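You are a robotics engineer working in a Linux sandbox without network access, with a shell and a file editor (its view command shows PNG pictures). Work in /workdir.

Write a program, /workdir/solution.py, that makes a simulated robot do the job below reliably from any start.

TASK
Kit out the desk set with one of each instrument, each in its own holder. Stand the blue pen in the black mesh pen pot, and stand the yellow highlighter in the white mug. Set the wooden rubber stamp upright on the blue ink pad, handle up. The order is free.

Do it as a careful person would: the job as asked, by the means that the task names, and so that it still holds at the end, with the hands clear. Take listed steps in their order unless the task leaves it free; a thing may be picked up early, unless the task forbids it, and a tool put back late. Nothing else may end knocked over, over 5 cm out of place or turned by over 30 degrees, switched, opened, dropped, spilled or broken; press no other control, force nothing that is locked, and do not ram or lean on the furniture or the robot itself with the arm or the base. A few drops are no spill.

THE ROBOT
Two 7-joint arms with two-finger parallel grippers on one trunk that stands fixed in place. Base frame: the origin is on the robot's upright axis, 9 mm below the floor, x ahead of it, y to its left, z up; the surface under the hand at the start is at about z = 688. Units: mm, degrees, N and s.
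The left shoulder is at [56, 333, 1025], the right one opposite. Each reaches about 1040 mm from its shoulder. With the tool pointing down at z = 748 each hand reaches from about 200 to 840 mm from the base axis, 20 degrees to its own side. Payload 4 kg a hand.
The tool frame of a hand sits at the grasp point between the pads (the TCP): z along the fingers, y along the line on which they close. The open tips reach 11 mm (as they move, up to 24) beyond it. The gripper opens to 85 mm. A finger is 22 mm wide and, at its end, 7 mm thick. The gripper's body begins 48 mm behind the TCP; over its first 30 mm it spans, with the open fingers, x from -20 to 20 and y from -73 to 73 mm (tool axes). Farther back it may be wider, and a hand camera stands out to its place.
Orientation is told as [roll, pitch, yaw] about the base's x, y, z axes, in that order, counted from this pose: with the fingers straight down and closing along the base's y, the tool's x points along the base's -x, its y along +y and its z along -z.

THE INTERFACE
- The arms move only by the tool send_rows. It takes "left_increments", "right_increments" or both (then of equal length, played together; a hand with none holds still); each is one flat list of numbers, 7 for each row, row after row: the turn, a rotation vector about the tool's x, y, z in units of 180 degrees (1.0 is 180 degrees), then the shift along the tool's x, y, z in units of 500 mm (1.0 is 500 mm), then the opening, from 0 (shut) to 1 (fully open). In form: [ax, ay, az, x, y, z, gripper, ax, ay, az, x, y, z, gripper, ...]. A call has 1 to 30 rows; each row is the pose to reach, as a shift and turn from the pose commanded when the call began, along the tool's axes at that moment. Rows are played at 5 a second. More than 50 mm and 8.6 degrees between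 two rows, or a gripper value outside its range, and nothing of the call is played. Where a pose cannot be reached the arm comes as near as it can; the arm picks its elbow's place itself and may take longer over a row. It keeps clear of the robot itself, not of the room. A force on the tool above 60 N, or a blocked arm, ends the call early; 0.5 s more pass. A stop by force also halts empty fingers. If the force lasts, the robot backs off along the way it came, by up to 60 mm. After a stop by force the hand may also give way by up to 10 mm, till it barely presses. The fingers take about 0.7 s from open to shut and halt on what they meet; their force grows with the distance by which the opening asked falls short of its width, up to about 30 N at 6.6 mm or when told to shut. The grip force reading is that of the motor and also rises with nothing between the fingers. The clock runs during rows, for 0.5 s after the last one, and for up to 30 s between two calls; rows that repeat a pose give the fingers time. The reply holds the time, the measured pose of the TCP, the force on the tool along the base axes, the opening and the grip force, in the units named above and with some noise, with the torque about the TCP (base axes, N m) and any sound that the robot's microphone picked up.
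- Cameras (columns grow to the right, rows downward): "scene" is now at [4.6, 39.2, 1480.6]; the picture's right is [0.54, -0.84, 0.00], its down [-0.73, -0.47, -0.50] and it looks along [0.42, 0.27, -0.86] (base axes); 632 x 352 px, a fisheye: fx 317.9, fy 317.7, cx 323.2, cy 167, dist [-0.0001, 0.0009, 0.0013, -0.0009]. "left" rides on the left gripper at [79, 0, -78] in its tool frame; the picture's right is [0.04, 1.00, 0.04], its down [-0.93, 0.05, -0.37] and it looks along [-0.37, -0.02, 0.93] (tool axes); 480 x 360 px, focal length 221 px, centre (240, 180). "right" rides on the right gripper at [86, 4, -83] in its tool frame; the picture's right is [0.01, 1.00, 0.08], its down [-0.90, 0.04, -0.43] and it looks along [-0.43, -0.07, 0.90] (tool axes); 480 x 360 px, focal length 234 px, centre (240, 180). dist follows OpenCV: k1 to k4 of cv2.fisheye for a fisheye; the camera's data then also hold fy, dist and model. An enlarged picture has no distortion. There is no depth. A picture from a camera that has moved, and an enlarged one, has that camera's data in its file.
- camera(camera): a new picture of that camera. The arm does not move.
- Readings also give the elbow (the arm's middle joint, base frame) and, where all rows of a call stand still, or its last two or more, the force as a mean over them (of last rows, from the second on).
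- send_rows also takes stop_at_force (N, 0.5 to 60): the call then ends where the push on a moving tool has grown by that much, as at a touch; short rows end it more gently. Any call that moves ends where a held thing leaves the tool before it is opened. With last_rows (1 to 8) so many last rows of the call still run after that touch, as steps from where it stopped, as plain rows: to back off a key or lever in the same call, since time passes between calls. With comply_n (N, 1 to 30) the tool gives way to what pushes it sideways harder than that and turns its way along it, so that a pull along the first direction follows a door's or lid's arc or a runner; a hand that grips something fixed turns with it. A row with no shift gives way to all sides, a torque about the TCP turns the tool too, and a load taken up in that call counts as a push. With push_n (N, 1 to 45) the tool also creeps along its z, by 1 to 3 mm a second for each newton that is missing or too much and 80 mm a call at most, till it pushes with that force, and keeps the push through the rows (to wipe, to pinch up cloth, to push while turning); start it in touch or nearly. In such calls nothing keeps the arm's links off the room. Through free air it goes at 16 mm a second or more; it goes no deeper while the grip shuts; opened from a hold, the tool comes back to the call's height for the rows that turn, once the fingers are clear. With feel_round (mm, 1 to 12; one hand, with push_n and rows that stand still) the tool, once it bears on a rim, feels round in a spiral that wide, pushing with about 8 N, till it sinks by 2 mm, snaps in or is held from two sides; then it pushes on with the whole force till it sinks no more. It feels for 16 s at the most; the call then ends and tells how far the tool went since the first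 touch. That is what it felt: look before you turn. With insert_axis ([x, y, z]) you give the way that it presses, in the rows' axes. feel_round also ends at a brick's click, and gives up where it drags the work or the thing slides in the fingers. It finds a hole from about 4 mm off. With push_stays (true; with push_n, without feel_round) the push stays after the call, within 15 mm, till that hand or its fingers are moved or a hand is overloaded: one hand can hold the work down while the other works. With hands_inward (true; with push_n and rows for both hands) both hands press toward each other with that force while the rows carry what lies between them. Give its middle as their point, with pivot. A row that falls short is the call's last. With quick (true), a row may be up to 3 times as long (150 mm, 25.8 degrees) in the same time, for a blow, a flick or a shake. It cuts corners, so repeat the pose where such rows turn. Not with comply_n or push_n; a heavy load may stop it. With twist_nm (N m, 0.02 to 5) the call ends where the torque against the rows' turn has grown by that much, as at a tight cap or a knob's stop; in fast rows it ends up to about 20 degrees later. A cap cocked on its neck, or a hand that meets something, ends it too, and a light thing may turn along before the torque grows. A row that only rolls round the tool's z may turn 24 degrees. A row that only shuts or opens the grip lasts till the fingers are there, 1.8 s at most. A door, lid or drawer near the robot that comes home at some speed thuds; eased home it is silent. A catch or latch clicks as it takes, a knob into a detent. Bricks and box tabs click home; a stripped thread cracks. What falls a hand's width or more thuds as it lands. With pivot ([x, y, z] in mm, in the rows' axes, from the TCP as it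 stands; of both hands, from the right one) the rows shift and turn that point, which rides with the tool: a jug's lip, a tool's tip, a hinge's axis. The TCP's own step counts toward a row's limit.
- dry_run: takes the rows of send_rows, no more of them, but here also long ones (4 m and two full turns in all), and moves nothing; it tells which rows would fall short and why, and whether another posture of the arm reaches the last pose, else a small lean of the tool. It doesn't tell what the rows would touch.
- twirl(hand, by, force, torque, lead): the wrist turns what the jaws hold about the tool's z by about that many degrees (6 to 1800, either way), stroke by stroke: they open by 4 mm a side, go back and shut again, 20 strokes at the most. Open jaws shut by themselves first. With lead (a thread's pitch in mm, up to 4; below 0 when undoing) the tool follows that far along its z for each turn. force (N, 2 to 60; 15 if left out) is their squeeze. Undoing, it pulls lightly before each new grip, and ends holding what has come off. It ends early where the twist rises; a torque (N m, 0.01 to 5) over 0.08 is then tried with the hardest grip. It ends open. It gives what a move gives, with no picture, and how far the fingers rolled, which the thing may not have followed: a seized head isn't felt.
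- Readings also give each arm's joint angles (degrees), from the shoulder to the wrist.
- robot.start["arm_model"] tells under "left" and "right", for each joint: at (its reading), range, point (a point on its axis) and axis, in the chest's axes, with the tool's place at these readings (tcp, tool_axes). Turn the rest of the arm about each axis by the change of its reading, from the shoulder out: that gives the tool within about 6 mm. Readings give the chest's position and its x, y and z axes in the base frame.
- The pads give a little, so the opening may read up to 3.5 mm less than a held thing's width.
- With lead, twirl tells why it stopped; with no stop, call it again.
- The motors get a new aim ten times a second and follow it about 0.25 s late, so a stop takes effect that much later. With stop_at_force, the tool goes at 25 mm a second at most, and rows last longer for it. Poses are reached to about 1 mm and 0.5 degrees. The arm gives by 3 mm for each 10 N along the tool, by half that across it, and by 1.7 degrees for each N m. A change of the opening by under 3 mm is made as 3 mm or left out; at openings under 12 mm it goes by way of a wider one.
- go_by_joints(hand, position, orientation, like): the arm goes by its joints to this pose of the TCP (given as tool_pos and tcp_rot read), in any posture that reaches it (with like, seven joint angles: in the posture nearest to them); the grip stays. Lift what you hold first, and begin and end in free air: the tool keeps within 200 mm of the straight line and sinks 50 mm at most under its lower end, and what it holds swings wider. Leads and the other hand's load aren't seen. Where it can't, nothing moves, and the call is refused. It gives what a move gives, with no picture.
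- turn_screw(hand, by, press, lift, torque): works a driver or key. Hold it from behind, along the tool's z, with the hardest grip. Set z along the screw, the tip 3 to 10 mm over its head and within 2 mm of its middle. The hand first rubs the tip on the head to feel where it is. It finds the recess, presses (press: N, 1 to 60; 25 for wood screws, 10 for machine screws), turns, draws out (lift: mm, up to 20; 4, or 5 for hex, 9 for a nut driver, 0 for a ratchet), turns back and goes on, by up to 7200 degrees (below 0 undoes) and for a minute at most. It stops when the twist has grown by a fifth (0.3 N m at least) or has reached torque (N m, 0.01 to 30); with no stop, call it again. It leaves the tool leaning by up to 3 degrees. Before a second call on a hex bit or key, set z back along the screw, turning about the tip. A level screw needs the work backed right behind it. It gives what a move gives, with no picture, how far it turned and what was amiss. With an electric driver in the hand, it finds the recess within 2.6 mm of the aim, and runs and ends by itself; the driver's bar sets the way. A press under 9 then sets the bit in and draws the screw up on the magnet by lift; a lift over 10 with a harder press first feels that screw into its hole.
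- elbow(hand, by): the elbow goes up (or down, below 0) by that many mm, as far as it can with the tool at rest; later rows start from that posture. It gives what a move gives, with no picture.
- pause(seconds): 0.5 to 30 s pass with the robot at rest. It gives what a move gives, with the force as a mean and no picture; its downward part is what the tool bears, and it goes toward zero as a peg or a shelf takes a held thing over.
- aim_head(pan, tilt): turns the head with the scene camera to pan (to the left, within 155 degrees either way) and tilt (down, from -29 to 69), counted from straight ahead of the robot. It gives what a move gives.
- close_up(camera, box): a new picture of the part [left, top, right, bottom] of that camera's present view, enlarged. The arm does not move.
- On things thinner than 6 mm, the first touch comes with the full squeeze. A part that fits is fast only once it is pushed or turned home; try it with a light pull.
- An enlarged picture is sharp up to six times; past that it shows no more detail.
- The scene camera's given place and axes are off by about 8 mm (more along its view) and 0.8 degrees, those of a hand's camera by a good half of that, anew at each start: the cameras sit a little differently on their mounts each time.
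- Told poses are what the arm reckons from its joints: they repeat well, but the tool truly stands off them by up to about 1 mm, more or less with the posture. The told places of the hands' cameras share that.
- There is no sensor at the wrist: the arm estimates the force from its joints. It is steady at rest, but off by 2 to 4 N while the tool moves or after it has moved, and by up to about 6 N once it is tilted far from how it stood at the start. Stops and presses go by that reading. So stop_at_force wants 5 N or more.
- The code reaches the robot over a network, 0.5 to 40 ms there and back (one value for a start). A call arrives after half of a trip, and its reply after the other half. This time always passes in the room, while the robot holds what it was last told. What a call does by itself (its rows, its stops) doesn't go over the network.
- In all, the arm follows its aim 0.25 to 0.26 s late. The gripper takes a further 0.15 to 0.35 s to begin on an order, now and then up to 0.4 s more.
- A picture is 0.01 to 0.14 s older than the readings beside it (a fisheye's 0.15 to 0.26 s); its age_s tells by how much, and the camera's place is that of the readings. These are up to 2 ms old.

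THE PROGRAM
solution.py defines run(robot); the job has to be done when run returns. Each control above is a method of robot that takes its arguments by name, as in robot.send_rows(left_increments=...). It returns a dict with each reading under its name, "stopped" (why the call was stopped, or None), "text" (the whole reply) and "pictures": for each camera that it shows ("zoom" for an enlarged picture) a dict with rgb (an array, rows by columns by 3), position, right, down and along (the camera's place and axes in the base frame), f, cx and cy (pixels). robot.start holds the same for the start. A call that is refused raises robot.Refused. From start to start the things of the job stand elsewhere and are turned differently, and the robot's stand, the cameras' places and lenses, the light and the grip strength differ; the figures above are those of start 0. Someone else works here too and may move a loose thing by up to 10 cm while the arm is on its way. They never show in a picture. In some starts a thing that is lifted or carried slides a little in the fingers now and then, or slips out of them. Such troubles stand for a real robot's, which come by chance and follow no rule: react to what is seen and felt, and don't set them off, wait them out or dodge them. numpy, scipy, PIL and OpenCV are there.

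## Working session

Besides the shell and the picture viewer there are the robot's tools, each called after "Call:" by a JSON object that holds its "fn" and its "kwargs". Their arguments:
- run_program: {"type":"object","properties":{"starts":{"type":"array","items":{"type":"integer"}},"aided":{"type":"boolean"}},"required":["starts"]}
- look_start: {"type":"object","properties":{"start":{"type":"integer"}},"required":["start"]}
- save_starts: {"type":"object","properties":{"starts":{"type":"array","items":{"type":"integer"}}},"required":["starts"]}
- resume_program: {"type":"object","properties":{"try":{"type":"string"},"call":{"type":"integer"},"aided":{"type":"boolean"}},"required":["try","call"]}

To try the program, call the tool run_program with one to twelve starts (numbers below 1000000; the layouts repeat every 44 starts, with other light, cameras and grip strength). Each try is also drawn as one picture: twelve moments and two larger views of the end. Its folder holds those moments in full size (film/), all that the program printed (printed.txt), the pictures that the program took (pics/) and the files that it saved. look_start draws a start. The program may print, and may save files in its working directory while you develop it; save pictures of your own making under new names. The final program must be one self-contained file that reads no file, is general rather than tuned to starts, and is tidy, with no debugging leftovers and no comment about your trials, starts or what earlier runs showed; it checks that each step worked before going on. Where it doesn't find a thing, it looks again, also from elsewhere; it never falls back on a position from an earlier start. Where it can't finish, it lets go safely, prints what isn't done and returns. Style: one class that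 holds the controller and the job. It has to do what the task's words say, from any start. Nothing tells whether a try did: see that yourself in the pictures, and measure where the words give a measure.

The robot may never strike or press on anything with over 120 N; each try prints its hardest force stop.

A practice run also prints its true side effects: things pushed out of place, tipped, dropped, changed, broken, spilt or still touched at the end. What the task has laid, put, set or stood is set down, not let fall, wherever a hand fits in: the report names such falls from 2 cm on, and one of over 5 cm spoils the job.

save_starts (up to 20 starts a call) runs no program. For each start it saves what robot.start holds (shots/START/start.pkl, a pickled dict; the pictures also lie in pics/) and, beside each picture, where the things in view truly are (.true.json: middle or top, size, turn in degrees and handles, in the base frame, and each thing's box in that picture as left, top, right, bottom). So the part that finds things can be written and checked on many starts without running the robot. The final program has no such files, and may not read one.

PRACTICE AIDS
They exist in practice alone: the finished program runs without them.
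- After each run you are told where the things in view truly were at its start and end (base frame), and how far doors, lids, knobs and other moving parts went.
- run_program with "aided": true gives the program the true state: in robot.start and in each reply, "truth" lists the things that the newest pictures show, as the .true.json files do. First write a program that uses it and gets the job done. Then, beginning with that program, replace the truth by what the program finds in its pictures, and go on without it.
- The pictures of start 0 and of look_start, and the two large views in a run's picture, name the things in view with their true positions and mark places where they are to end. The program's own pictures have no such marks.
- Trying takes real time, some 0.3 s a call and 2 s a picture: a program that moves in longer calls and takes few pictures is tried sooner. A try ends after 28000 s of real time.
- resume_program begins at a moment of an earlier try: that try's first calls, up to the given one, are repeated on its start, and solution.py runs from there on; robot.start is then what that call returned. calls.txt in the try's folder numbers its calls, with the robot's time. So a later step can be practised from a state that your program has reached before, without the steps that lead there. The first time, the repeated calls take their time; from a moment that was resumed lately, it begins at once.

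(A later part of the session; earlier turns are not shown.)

```bash
cd /workdir && cat dev/mk.sh && wc -l src/*.py && cat src/a_head.py
```

```text
#!/bin/bash
cd /workdir
if [ "$1" = final ]; then cat src/[a-y]_*.py > solution.py; else cat src/[a-z]_*.py > solution.py; fi
python3 -c "import solution" && wc -l solution.py; rm -rf __pycache__
   660 src/a_head.py
   180 src/b_ctrl.py
   346 src/c_map.py
   200 src/d_move.py
   139 src/e_survey.py
   386 src/f_job.py
    74 src/z_debug.py
  1985 total
"""Kits out the desk set: pen into the pen pot, highlighter into the mug, stamp onto the ink pad.

The cameras first map the cabinet top. Each instrument is then taken with a grip that is planned
together with its placing, clear of all that was mapped. Pen and highlighter (the rods) are taken
near one end with the hand slanted, so that slanting the hand the other way stands them up.
Everything is set down by touch, and each step is checked in the readings or in a picture.

An instrument that has been moved or has slipped is looked for again. Where the hands have no room
at it, it is first laid aside or nudged into the open. Units: mm, degrees, N.
"""
from collections import Counter
from itertools import combinations, product
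from types import SimpleNamespace as Record

import cv2
import numpy as np
from scipy.optimize import least_squares, minimize
from scipy.spatial.distance import cdist
from scipy.spatial.transform import Rotation

PEN, HIGHLIGHTER, STAMP = "pen", "highlighter", "stamp"
POT, MUG, PAD = "pen pot", "mug", "ink pad"
FILE, SPONGE, TALL = CLUTTER = "magazine file", "sponge", "tall things"
HOLDER = {STAMP: PAD, HIGHLIGHTER: MUG, PEN: POT}
SIDE = {"left": 1, "right": -1}
OTHER = {"left": "right", "right": "left"}

UP = np.array([0.0, 0.0, 1.0])
FINGERS_DOWN = np.diag([-1.0, 1.0, -1.0])  # the tool's axes at roll, pitch and yaw 0
FULLY_OPEN = 85.0
CLEAR_SIGHT = np.array([-0.2, 0.0, 0.98])  # in tool axes: a hand camera's sight past the fingers
SURVEY_HEIGHT = 1190.0  # of the TCP, above all that stands on the cabinet

# Colours in the plane of log(R/G) and log(B/G), with the widest ring or label that interrupts them.
BLUE = Record(hue=124, tolerance=32, least=0.24, gap=5)
GREEN = Record(hue=-144, tolerance=25, least=0.3, gap=5)
YELLOW = Record(hue=-82, tolerance=20, least=0.33, gap=5)
WOOD_AND_RUBBER = Record(hue=-27, tolerance=49, least=0.22, gap=15)
COLOUR = {PEN: BLUE, PAD: BLUE, HIGHLIGHTER: YELLOW, STAMP: WOOD_AND_RUBBER, SPONGE: GREEN}
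LOOKALIKES = {PEN: (PAD, FILE), HIGHLIGHTER: (STAMP, SPONGE), STAMP: (HIGHLIGHTER, SPONGE)}
# Ranges of the length and the width of each thing's coloured patch, seen from above.
PATCH = {
    PAD: ((72, 125), (44, 76)),
    PEN: ((52, 110), (3, 19)),
    HIGHLIGHTER: ((80, 160), (9, 29)),
    STAMP: ((48, 125), (25, 85)),
    SPONGE: ((70, 135), (42, 95)),
}
# Along a rod, in lengths from its middle: the coloured part, where the fingers take either end,
# and the part without colour by which its ends are told apart.
ROD = {
    PEN: Record(radius=0.034, coloured=(-0.435, 0.137), holds=(-0.365, 0.315), mark=(0.17, 0.34)),
    HIGHLIGHTER: Record(radius=0.067, coloured=(-0.435, 0.495), holds=(-0.39, 0.38),
                        mark=(0.13, 0.16)),
}
KNOB_HEIGHT, KNOB_RADIUS = 0.82, 0.2  # in heights of the stamp
CUP_SLENDERNESS = 2.445  # height over outer radius, of mug and pen pot alike
TRAY_WIDTH, TRAY_HEIGHT = 0.738, 0.188  # in lengths of the tray
TRAY_FLOOR, PAD_TOP = 4.2, 16.0  # above the cabinet top
CUP_FLOOR, CUP_WALL = {POT: 3.0, MUG: 6.0}, {POT: 2.5, MUG: 4.5}  # thicknesses
RIM_LINE = {POT: 5.5, MUG: 0.5}  # how far below its top a cup's rim shows as a line

HOVER = 75.0  # how far above a grip, or a place to set down, the straight way begins
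LEAST_ROOM = 3.0  # between the hand and anything mapped
MAKESHIFT = 30.0  # the cost of a grip that only serves to move a thing aside
TOUCH_FORCE = 6.0
GOOD_MATCH = 0.55  # overlap of a thing's drawn and seen outline from which it counts as found
CLEAR_RIM = 0.23  # the same for the contrast along a cup's rim


# ---------------------------------------------------------------- geometry

def unit(vector):
    return vector / np.linalg.norm(vector, axis=-1, keepdims=True)


def turn(axis, degrees):
    """Rotation matrices about one unit axis, for one angle or an array of them."""
    x, y, z = axis
    cross = np.array([[0, -z, y], [z, 0, -x], [-y, x, 0]])
    angle = np.radians(np.asarray(degrees, float))[..., None, None]
    return np.eye(3) + np.sin(angle) * cross + (1 - np.cos(angle)) * (cross @ cross)


def heading(vector):
    return np.degrees(np.arctan2(vector[..., 1], vector[..., 0]))


def wrap(degrees):
    return (degrees + 180) % 360 - 180


def slanted(yaw, slant):
    """Tool axes with the camera towards yaw and the fingers swung that way from straight down."""
    return turn(UP, yaw) @ turn([0, 1, 0], -slant) @ np.diag([1.0, -1.0, -1.0])


def circle(radius, height=0.0, count=24):
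    angle = np.linspace(0, 2 * np.pi, count, endpoint=False)
    return np.column_stack([radius * np.cos(angle), radius * np.sin(angle), np.full(count, height)])


def corners(xs, ys, zs):
    return np.array(list(product(xs, ys, zs)), float)


def hull(points):
    """Corners of the convex hull of 2D points, in order of rising angle."""
    return points[cv2.convexHull(points.astype(np.float32, order="C"), returnPoints=False)[:, 0]]


def sides(polygon):
    """Outward normals and offsets of a convex polygon's sides."""
    edge = np.roll(polygon, -1, axis=0) - polygon
    real = np.linalg.norm(edge, axis=1) > 1e-3
    normal = unit(edge[real][:, ::-1] * [1, -1])
    return normal, np.sum(normal * polygon[real], axis=1)


def prism(points, top, margin=0.0, wall=np.inf):
    """An obstacle: the hull of the points seen from above, grown by margin, up to the height top.

    With a wall thickness it is hollow.
    """
    grown = hull(np.asarray(points)[:, :2])[:, None] + circle(max(margin, 0.5), count=12)[:, :2]
    outline = cv2.approxPolyDP(hull(grown.reshape(-1, 2)).astype(np.float32), 0.3, True)[:, 0]
    normal, offset = sides(hull(outline.astype(float)))
    return Record(normal=normal, offset=offset, top=top, wall=wall, outline=outline)


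def prism_distance(block, points):
    beside = block.normal @ points[..., :2].reshape(-1, 2).T - block.offset[:, None]
    beside = beside.max(axis=0).reshape(points.shape[:-1])
    beside = np.maximum(beside, -beside - block.wall)
    above = points[..., 2] - block.top
    outside = np.sqrt(np.maximum(beside, 0) ** 2 + np.maximum(above, 0) ** 2)
    return outside + np.minimum(np.maximum(beside, above), 0)


def level_grid(middle, yaw, half_x, half_y, step):
    """Points of a level, turned grid; its first index runs along the direction yaw."""
    axes = turn(UP, yaw)
    x = step * np.arange(-round(half_x / step), round(half_x / step) + 1)
    y = step * np.arange(-round(half_y / step), round(half_y / step) + 1)
    return np.asarray(middle) + x[:, None, None] * axes[:, 0] + y[None, :, None] * axes[:, 1]


def changed(record, **fields):
    return Record(**{**vars(record), **fields})


def local_minimum(misfit, first, steps):
    """Minimises a rough function from the first values, with steps of about this size."""
    simplex = first + np.eye(len(first) + 1, len(first)) * steps
    return minimize(misfit, first, method="Nelder-Mead",
                    options={"xatol": 0.05, "fatol": 1e-3, "initial_simplex": simplex})


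def cheapest(options, failure=None):
    """The option with the least cost; an infinite cost means that it can't be done."""
    options = [option for option in options if np.isfinite(option.cost)]
    if not options:
        raise RuntimeError(failure)
    return min(options, key=lambda option: option.cost)


# ---------------------------------------------------------------- the things' shapes
# A thing has a place, axes and a size. A rod's place is its middle, its x runs to the writing end
# and its size is its length. The stamp's place is the middle of its rubber, its z runs to the knob
# and its size is its height. The pad's place is the middle of its blue face, its size its length.

def on_thing(thing, points):
    return thing.place + (np.asarray(points, float) * thing.size) @ thing.axes.T


def along_rod(rod, fractions):
    return rod.place + np.multiply.outer(np.asarray(fractions) * rod.size, rod.axes[:, 0])


def middle_of(thing):
    return on_thing(thing, [0, 0, 0.5]) if thing.name == STAMP else thing.place


def grip_width(thing):
    return 2 * thing.size * (ROD[thing.name].radius if thing.name in ROD else KNOB_RADIUS)


def seen_from_tool(thing, tcp, tool):
    return changed(thing, place=tool.T @ (thing.place - tcp), axes=tool.T @ thing.axes)


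def carried(held, tcp, tool):
    return changed(held, place=tcp + tool @ held.place, axes=tool @ held.axes)


def tool_poses(held, places, axes):
    """The poses of the tool that bring a thing, held in this way, to the places and axes."""
    tool = axes @ held.axes.T
    return places - tool @ held.place, tool


def rod_axes(direction):
    """Axes with x in this direction and y level."""
    return turn(UP, heading(direction)) @ turn([0, 1, 0], -np.degrees(np.arcsin(direction[2])))


def coloured_parts(name):
    """Convex point sets, in sizes of the thing, that make up its coloured outline."""
    if name == PAD:
        return [corners((-0.5, 0.5), (-0.32, 0.32), [0])]
    if name in ROD:
        rings = [circle(ROD[name].radius, end, 16) for end in ROD[name].coloured]
        return [np.vstack(rings)[:, [2, 0, 1]]]
    knob = ((0.095, 0.5), (0.17, 0.7), (0.198, 0.8), (0.195, 0.87), (0.145, 0.95), (0.02, 1.0))
    return [corners((-0.39, 0.39), (-0.195, 0.195), (0.02, 0.27)),
            np.vstack([circle(0.11, 0.27, 12), circle(0.095, 0.55, 12)]),
            np.vstack([circle(radius, height, 16) for radius, height in knob])]


def thing_balls(thing):
    """Balls (x, y, z, radius) that fill a thing."""
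    if thing.name in ROD:
        balls = [[x, 0, 0, ROD[thing.name].radius] for x in np.linspace(-0.45, 0.45, 11)]
    elif thing.name == PAD:
        balls = [[x, y, -0.06, 0.06] for x in (-0.44, -0.15, 0.15, 0.44) for y in (-0.26, 0, 0.26)]
    else:
        balls = [[x, y, 0.14, 0.14] for x in (-0.29, 0, 0.29) for y in (-0.09, 0.09)]
        balls += [[0, 0, 0.5, 0.12], [0, 0, KNOB_HEIGHT, KNOB_RADIUS]]
    balls = np.array(balls)
    return np.column_stack([on_thing(thing, balls[:, :3]), balls[:, 3] * thing.size])


def underside(thing):
    balls = thing_balls(thing)
    return (balls[:, 2] - balls[:, 3]).min()


def pushed(thing, point, shift):
    """About where a thing that lies on a table ends when one point of it is pushed along."""
    middle, inertia = middle_of(thing), thing.size ** 2 / 12
    lever = np.cross(point - middle, unit(shift))[2]
    share = inertia / (inertia + lever ** 2)
    spin = turn(UP, np.degrees(np.arctan(np.linalg.norm(shift) * share * lever / inertia)))
    place = middle + spin @ (thing.place - middle) + share * shift
    return changed(thing, place=place, axes=spin @ thing.axes)


def thing_prisms(thing):
    if thing.name in ROD:
        radius = ROD[thing.name].radius * thing.size
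        spine = along_rod(thing, np.linspace(-0.47, 0.47, 4))
        return [prism(spine[k:k + 2], spine[k:k + 2, 2].max() + radius, radius) for k in range(3)]
    parts = [on_thing(thing, part) for part in coloured_parts(STAMP)]
    return [prism(part, part[:, 2].max(), 1) for part in parts]


# ---------------------------------------------------------------- the arms

def read_arm(start, hand):
    """The arm's joints and the hand camera's mount, from the readings at the start."""
    model, picture = start["arm_model"][hand], start["pictures"][hand]
    chest, origin = np.array(start["chest axes"]).T, np.array(start["chest position"])
    tcp, tool = origin + chest @ model["tcp"], chest @ np.array(model["tool_axes"]).T
    return Record(at=np.array(model["at"]), range=np.array(model["range"]),
                  points=origin + np.array(model["point"]) @ chest.T,
                  axes=unit(np.array(model["axis"]) @ chest.T), tcp=tcp, tool=tool,
                  camera=tool.T @ (picture["position"] - tcp), sight=tool.T @ picture["along"])


def forward(arm, joints):
    """For each posture: the TCP, the tool's axes, and a point and the axis of each joint."""
    joints = np.atleast_2d(joints)
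    rotation, shift = np.tile(np.eye(3), (len(joints), 1, 1)), np.zeros((len(joints), 3))
    points, axes = [], []
    for k in range(7):
        points.append(rotation @ arm.points[k] + shift)
        axes.append(rotation @ arm.axes[k])
        rotation = rotation @ turn(arm.axes[k], joints[:, k] - arm.at[k])
        shift = points[-1] - rotation @ arm.points[k]
    return rotation @ arm.tcp + shift, rotation @ arm.tool, np.stack(points, 1), np.stack(axes, 1)


def refine_joints(arm, joints, places, axes=None):
    """Newton steps to the poses, the upper arm's twist kept; without axes, the wrist's joints too.

    Returns the joints and whether each pose was reached.
    """
    joints = np.array(joints, float, ndmin=2)
    free = [0, 1, 3] if axes is None else [0, 1, 3, 4, 5, 6]
    for _ in range(25):
        tcp, tool, points, joint_axes = forward(arm, joints)
        miss = (places - tcp) / 300
        rates = np.cross(joint_axes, tcp[:, None] - points) / 300
        if axes is not None:
            twist = Rotation.from_matrix(axes @ tool.transpose(0, 2, 1)).as_rotvec()
            miss, rates = np.hstack([miss, twist]), np.concatenate([rates, joint_axes], axis=2)
        reached = np.linalg.norm(miss, axis=1) < 1e-3
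        if reached.all():
            break
        rates = rates[:, free]
        normal = rates @ rates.transpose(0, 2, 1) + 1e-3 * np.eye(len(free))
        step = np.degrees(np.linalg.solve(normal, rates @ miss[..., None])[..., 0])
        joints[:, free] += step * 25 / np.maximum(np.abs(step).max(axis=1, keepdims=True), 25)
    return joints, reached


def elbow_up_guess(arm, places, axes, swivel, flip):
    """Joints that about reach the poses, elbow up; flip (1 or -1) picks the wrist's branch."""
    upper, fore = np.linalg.norm(arm.points[[3, 5]] - arm.points[[1, 3]], axis=1)
    reach = places - axes[:, :, 2] * np.linalg.norm(arm.tcp - arm.points[5]) - arm.points[1]
    span = np.clip(np.linalg.norm(reach, axis=1), 150, upper + fore - 1)
    joints = np.zeros((len(places), 7))
    rise = np.arccos((upper ** 2 + span ** 2 - fore ** 2) / (2 * upper * span))
    joints[:, 1] = np.degrees(np.arccos(unit(reach)[:, 2]) - rise)
    joints[:, 2] = swivel
    joints[:, 3] = np.degrees(np.arccos((span ** 2 - upper ** 2 - fore ** 2) / (2 * upper * fore)))
    wrist = forward(arm, joints)[2][:, 5]
    joints[:, 0] = wrap(heading(reach) - heading(wrist - arm.points[1])) * np.sign(arm.axes[0, 2])
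    _, straight, _, joint_axes = forward(arm, joints)
    sense = np.sign((joint_axes[0, 4:] @ straight[0])[[0, 1, 2], [2, 1, 2]])
    rest, flip = straight.transpose(0, 2, 1) @ axes, flip * sense[1]
< truncated lines 335-346 >
...(gap):
    """How far the finger tips stand beyond the TCP; they swing on links of 57 mm."""
    return np.sqrt(57.1 ** 2 - 0.94 * (gap / 2 - 5.2) ** 2) - 33.1


def hand_balls(arm, gap):
    """Balls (x, y, z, radius) that fill the hand and the wrist, in the tool's frame."""
    half, tip = gap / 2, finger_reach(gap)
    finger = [[x, half + 3.5, tip - z, 3.5] for x in (-8, 0, 8) for z in (3, 9)]
    finger += [[x, half + y, tip - z, 7] for x in (-5, 5)
               for y, z in ((7, 13), (7, 22), (7, 31), (10, 25), (13, 37))]
    outer = np.linspace([half + 23, tip - 49], [58 + 0.16 * half, 1.5 * tip - 103], 5)
    inner = np.linspace([half + 8, tip - 43], [13, -76], 5)
    finger += [[x, y, z, 9] for x in (-7, 7) for y, z in outer]
    finger += [[x, y, z, 8] for x in (-11, 11) for y, z in inner]
    finger += [[0, 13, -65, 18], [0, 30, -82, 20], [57, 10, -153, 22], [57, 28, -153, 22]]
    finger = np.array(finger)
    wrist = [[0, 0, -z, 42] for z in (122, 150, 180, 210)] + [[0, 0, -z, 48] for z in (245, 280)]
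    camera = arm.camera - 18 * arm.sight
    fittings = [[-43, 0, -102, 24], [*camera, 24], [*(camera + [38, 0, -125]) / 2, 12]]
    return np.vstack([finger, finger * [1, -1, 1, 1], wrist, fittings])


def arm_balls(arm, joints, tool_balls):
    """Centres (for each posture) and radii of the balls of tool, forearm and upper arm."""
    tcp, tool, points, _ = forward(arm, joints)
    fore = np.linspace(points[:, 5], points[:, 3], 8, axis=1)
    upper = np.linspace(points[:, 3], points[:, 1], 9, axis=1)[:, 1:5]
    centres = tcp[:, None] + tool_balls[:, :3] @ tool.transpose(0, 2, 1)
    return np.concatenate([centres, fore, upper], axis=1), np.r_[tool_balls[:, 3], [54.0] * 12]


# ---------------------------------------------------------------- pictures

def project(view, points):
    local = (np.asarray(points, float) - view.place) @ view.axes
    return view.centre + view.f * local[..., :2] / np.maximum(local[..., 2:], 1.0)


def rays(view, pixels):
    flat = (np.asarray(pixels, float) - view.centre) / view.f
    return unit(flat @ view.axes[:, :2].T + view.axes[:, 2])


def onto_level(view, pixels, height):
    ray = rays(view, pixels)
    return view.place + ray * (height - view.place[2]) / np.minimum(ray[..., 2:], -0.05)


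def pixels_per_mm(view, point):
    return view.f / max((point - view.place) @ view.axes[:, 2], 40.0)


def sample(image, pixels):
    """The image's values at an array of pixel positions; 0 outside the image."""
    pixels = np.clip(pixels, -9999, 9999).astype(np.float32)
    table = pixels.reshape(-1, pixels.shape[-2], 2)
    values = cv2.remap(np.asarray(image, np.float32), table, None, cv2.INTER_LINEAR)
    return values.reshape(pixels.shape[:-1])


def shows(view, points):
    """Whether each point is in the picture and not behind the robot."""
    return sample(view.clear, project(view, np.atleast_2d(points))) > 0.99


def disc(radius):
    return cv2.getStructuringElement(cv2.MORPH_ELLIPSE, (2 * int(round(radius)) + 1,) * 2)


def blur(image, sigma):
    return cv2.GaussianBlur(np.asarray(image, np.float32), (0, 0), sigma)


def colour_strength(view, colour):
    return view.chroma * (np.abs(wrap(view.hue - colour.hue)) < colour.tolerance)


def distance_from(mask):
    return cv2.distanceTransform((mask == 0).astype(np.uint8), cv2.DIST_L2, 5)


def colour_mask(view, colour, scale, level=None):
    """The pixels of a colour, with its gaps closed; scale is in pixels per mm."""
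    mask = (colour_strength(view, colour) > (level or colour.least)).astype(np.uint8)
    bridge = max(scale * colour.gap / 2, 1)
    outside = distance_from(cv2.medianBlur(mask, 3)) > bridge
    return (distance_from(outside) > bridge).astype(np.uint8)


def outlines(mask, least=12):
    found, _ = cv2.findContours(mask, cv2.RETR_EXTERNAL, cv2.CHAIN_APPROX_NONE)
    return [line[:, 0].astype(float) for line in found if len(line) >= least]


def patches(view, name, height):
    """Outlines of the patches of a thing's colour that lie wholly in sight.

    Pieces that nearly touch count as one patch, since rings divide the rods' colour.
    """
    scale = view.f / max(view.place[2] - height, 150)
    mask = colour_mask(view, COLOUR[name], 0.7 * scale)
    count, group = cv2.connectedComponents(cv2.dilate(mask, disc(1 + 3 * scale)))
    pieces = [[] for _ in range(count)]
    for line in outlines(mask, 6):
        pieces[group[int(line[0, 1]), int(line[0, 0])]].append(line)
    inner = cv2.erode(view.clear, disc(2), borderValue=0)
    lines = [np.vstack(piece) for piece in pieces if piece]
    lines = [hull(line) for line in lines if len(line) > 20 and sample(inner, line).min() > 0.5]
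    return [line for line in lines if cv2.contourArea(line.astype(np.float32)) > 15]


def centroid(polygon):
    moments = cv2.moments(polygon.astype(np.float32))
    return np.array([moments["m10"], moments["m01"]]) / moments["m00"]


def bounding_box(points):
    """Length, width and yaw of the smallest rectangle round the points, seen from above."""
    _, (first, second), yaw = cv2.minAreaRect(points[:, :2].astype(np.float32))
    return (first, second, yaw) if first >= second else (second, first, yaw + 90)


def meeting_point(origins, directions):
    across = np.eye(3) - directions[:, :, None] * directions[:, None, :]
    return np.linalg.solve(across.sum(0), np.einsum("nij,nj->i", across, origins))


def triangulate(name, views, lowest, highest, slack):
    """Places where several views agree on a patch that looks like the thing, the best first."""
    seen = [(view, line) for view in views for line in patches(view, name, lowest)]
    if len(seen) < 2:
        return []
    origins = np.array([view.place for view, _ in seen])
    directions = np.array([rays(view, centroid(line)) for view, line in seen])
    (shortest, longest), (narrowest, widest) = PATCH[name]
    found = []
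    for pair in map(list, combinations(range(len(seen)), 2)):
        if directions[pair[0]] @ directions[pair[1]] > 0.99:
            continue
        if any(set(pair) <= spot.support for spot in found):
            continue
        place = meeting_point(origins[pair], directions[pair])
        miss = np.linalg.norm(np.cross(place - origins, directions), axis=1)
        if miss[pair].max() > slack or not lowest < place[2] < highest:
            continue
        boxes = {k: bounding_box(onto_level(*seen[k], place[2]))
                 for k in np.flatnonzero(miss < 2 * slack)}
        fits = [k for k, (length, width, _) in boxes.items()
                if shortest < length < longest and narrowest < width < widest]
        if set(pair) <= set(fits):
            steepest = min(fits, key=lambda k: directions[k, 2])
            length, width, yaw = boxes[steepest]
            found.append(Record(place=meeting_point(origins[fits], directions[fits]), yaw=yaw,
                                length=length, width=width, support=set(fits),
                                sightings=[seen[k] for k in fits]))
    return sorted(found, key=lambda spot: -len(spot.support))


def covered_by(view, parts):
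    """The pixels that convex sets of points cover."""
    mask = np.zeros(view.grey.shape, np.uint8)
    for part in parts:
        ahead = part[(part - view.place) @ view.axes[:, 2] > 20]
        if len(ahead):
            polygon = hull(np.clip(project(view, ahead), -4000, 4000))
            cv2.fillConvexPoly(mask, np.round(polygon * 8).astype(np.int32), 1, shift=3)
    return mask


def over_rim(view, cup):
    """The view of a cup's inside: what the near wall hides is marked as hidden."""
    mouth = circle(cup.radius, cup.rim) + cup.place * [1, 1, 0]
    whole = np.vstack([mouth, cup.place + circle(cup.radius)])
    near_wall = covered_by(view, [whole]) > covered_by(view, [mouth])
    return changed(view, clear=view.clear * ~near_wall)


def silhouette(view, thing):
    return covered_by(view, [on_thing(thing, part) for part in coloured_parts(thing.name)])


def mask_near(view, thing, reach):
    """The patches of the thing's colour that come within reach (mm) of where it is expected."""
    scale, colour = pixels_per_mm(view, middle_of(thing)), COLOUR[thing.name]
    distance = distance_from(silhouette(view, thing)) / scale
    strength = colour_strength(view, colour)[distance < reach]
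    strength = strength[strength > colour.least]
    if strength.size < 40 * scale ** 2:
        return np.zeros(view.grey.shape, np.uint8)
    level = max(0.5 * np.median(strength), 0.7 * colour.least)
    mask = colour_mask(view, colour, scale, level) * (distance < 2 * reach + 10)
    _, group = cv2.connectedComponents(mask)
    return mask * np.isin(group, group[distance < reach])


def overlap(thing, views, masks):
    """How well a thing covers its colour's masks; a view counts by how much of it is in sight."""
    total, weight = 0.0, 0.0
    for view, mask in zip(views, masks):
        drawn, clear = silhouette(view, thing), view.clear > 0.5
        in_sight = drawn[clear].sum() / max(drawn.sum(), 1)
        total += in_sight * np.sum((drawn & mask)[clear]) / max(np.sum((drawn | mask)[clear]), 1)
        weight += in_sight
    return total / max(weight, 0.25 * len(views), 0.4)


def looks_changed(before, after):
    """Whether two glimpses of a held thing differ by more than a fringe along its outline."""
    difference = (before.mask ^ after.mask) * (before.clear & after.clear)
    difference = cv2.morphologyEx(difference, cv2.MORPH_OPEN, disc(0.7 * before.scale))
    return difference.sum() >= 0.045 * before.mask[before.clear & after.clear].sum()


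def fit_outline(thing, views, shift, twist, stretch=0.0, frame=np.eye(3), pivot=None, reach=10):
    """Moves a thing until its outline matches its colour's outline in the views.

    shift, twist (about pivot) and stretch tell how far it may be off, along the axes of frame.
    Returns the thing with the quality of the match, from 0 to 1.
    """
    pivot = middle_of(thing) if pivot is None else pivot
    spread = np.r_[shift, twist, stretch, 0.4]
    free = spread > 0
    parts = coloured_parts(thing.name)
    views = [view for view in views if shows(view, thing_balls(thing)[:, :3]).mean() > 0.3]
    masks = [mask_near(view, thing, reach) for view in views]
    edges = []
    for view, mask in zip(views, masks):
        edge = np.vstack(outlines(mask) or [np.zeros((1, 2))])
        edge = edge[sample(cv2.erode(view.clear, disc(2), borderValue=0), edge) > 0.5]
        if len(edge) > 15:
            edges.append((view, edge[::len(edge) // 150 + 1]))
    if not edges:
        return changed(thing, match=0.0)

    def moved(steps):
        change = np.zeros(8)
        change[free] = steps * spread[free]
        rotation = Rotation.from_rotvec(frame @ change[3:6], degrees=True).as_matrix()
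        place = pivot + rotation @ (thing.place - pivot) + frame @ change[:3]
        size = thing.size * np.exp(change[6])
        return changed(thing, place=place, axes=rotation @ thing.axes, size=size), change[7]

    def misfit(steps, softness):
        guess, fringe = moved(steps)
        errors = []
        for view, edge in edges:
            borders = [sides(hull(project(view, on_thing(guess, part)))) for part in parts]
            outside = np.min([(edge @ normal.T - offset).max(1) for normal, offset in borders], 0)
            errors.append((outside + 0.5) / pixels_per_mm(view, pivot) - fringe)
        errors = np.concatenate(errors) / softness
        return np.r_[np.sign(errors) * np.sqrt(np.log1p(errors ** 2)), steps]

    steps = np.zeros(free.sum())
    for softness in (6.0, 1.2):
        steps = least_squares(lambda s: misfit(s - 10, softness), steps + 10, diff_step=2e-4,
                              x_scale="jac", ftol=1e-4, max_nfev=25).x - 10
    fitted = moved(steps)[0]
    return changed(fitted, match=overlap(fitted, views, masks))


def likeliest(guesses, views, reach):
    """The guesses at a thing's pose, all within reach of the first, with the best match first."""
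    masks = [mask_near(view, guesses[0], reach) for view in views]
    return sorted(guesses, key=lambda guess: -overlap(guess, views, masks))


def turned_round(rod):
    """The rod with its ends swapped and its coloured part left where it is."""
    return changed(rod, place=along_rod(rod, sum(ROD[rod.name].coloured)),
                   axes=rod_axes(-rod.axes[:, 0]))


def mark_evidence(rod, views):
    """How well the pen's dark grip, or the highlighter's pale ring, shows where it should be."""
    spots = along_rod(rod, np.linspace(*ROD[rod.name].mark, 9))
    if rod.name == PEN:
        return -sum(np.median(sample(view.grey, project(view, spots))) for view in views)
    return -sum(sample(view.chroma, project(view, spots)).min() for view in views)


def level_picture(view, grid):
    """The view's log brightness on a level grid, and where that is really seen."""
    pixels = project(view, grid)
    seen = (sample(view.clear, pixels) > 0.99).astype(np.float32)
    return sample(view.grey, pixels), cv2.erode(seen, disc(5))


def line_evidence(views, points, normals, width, sign):
    """For each point: how clearly the views show a thin bright (sign 1) or dark line through it."""
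    total, count = 0.0, 0.0
    for view in views:
        pixels = [project(view, points + k * width * normals) for k in (-1, 0, 1)]
        before, on, after = (sign * sample(view.grey, p) for p in pixels)
        seen = (sample(view.clear, pixels[0]) > 0.99) & (sample(view.clear, pixels[2]) > 0.99)
        total = total + seen * (np.tanh((on - before) / 0.25) + np.tanh((on - after) / 0.25)) / 2
        count = count + seen
    return total / np.maximum(count, max(1, len(views) / 3))


def stereo_points(view, neighbours, heights):
    """Points on which a view and both its neighbours agree, found by sweeping level planes."""
    def detail(picture):
        small = cv2.resize(picture.grey, None, fx=0.5, fy=0.5, interpolation=cv2.INTER_AREA)
        clear = cv2.erode(picture.clear, disc(8))[::2, ::2]
        return np.tanh((small - blur(small, 2)) / 0.15) * clear

    def window(image):
        return cv2.blur(image, (9, 9))

    own = detail(view)
    rows, columns = np.indices(own.shape)
    pixels = np.dstack([columns, rows]) * 2 + 0.5
    energy = window(own * own)
    others = [(other, detail(other)) for other in neighbours]
    scores = []
    for height in heights:
        points = onto_level(view, pixels, height)
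        warped = [sample(image, project(other, points) / 2 - 0.25) for other, image in others]
        scores.append(np.min([2 * window(own * image) / (energy + window(image * image) + 0.015)
                              for image in warped], axis=0))
    scores = np.array(scores)
    best = heights[scores.argmax(0)]
    rival = np.where(np.abs(heights[:, None, None] - best) > 40, scores, -1).max(0)
    good = (scores.max(0) > np.maximum(0.55, rival + 0.15)) & (np.abs(own) > 0.2)
    return onto_level(view, pixels[good], best[good][:, None])
```

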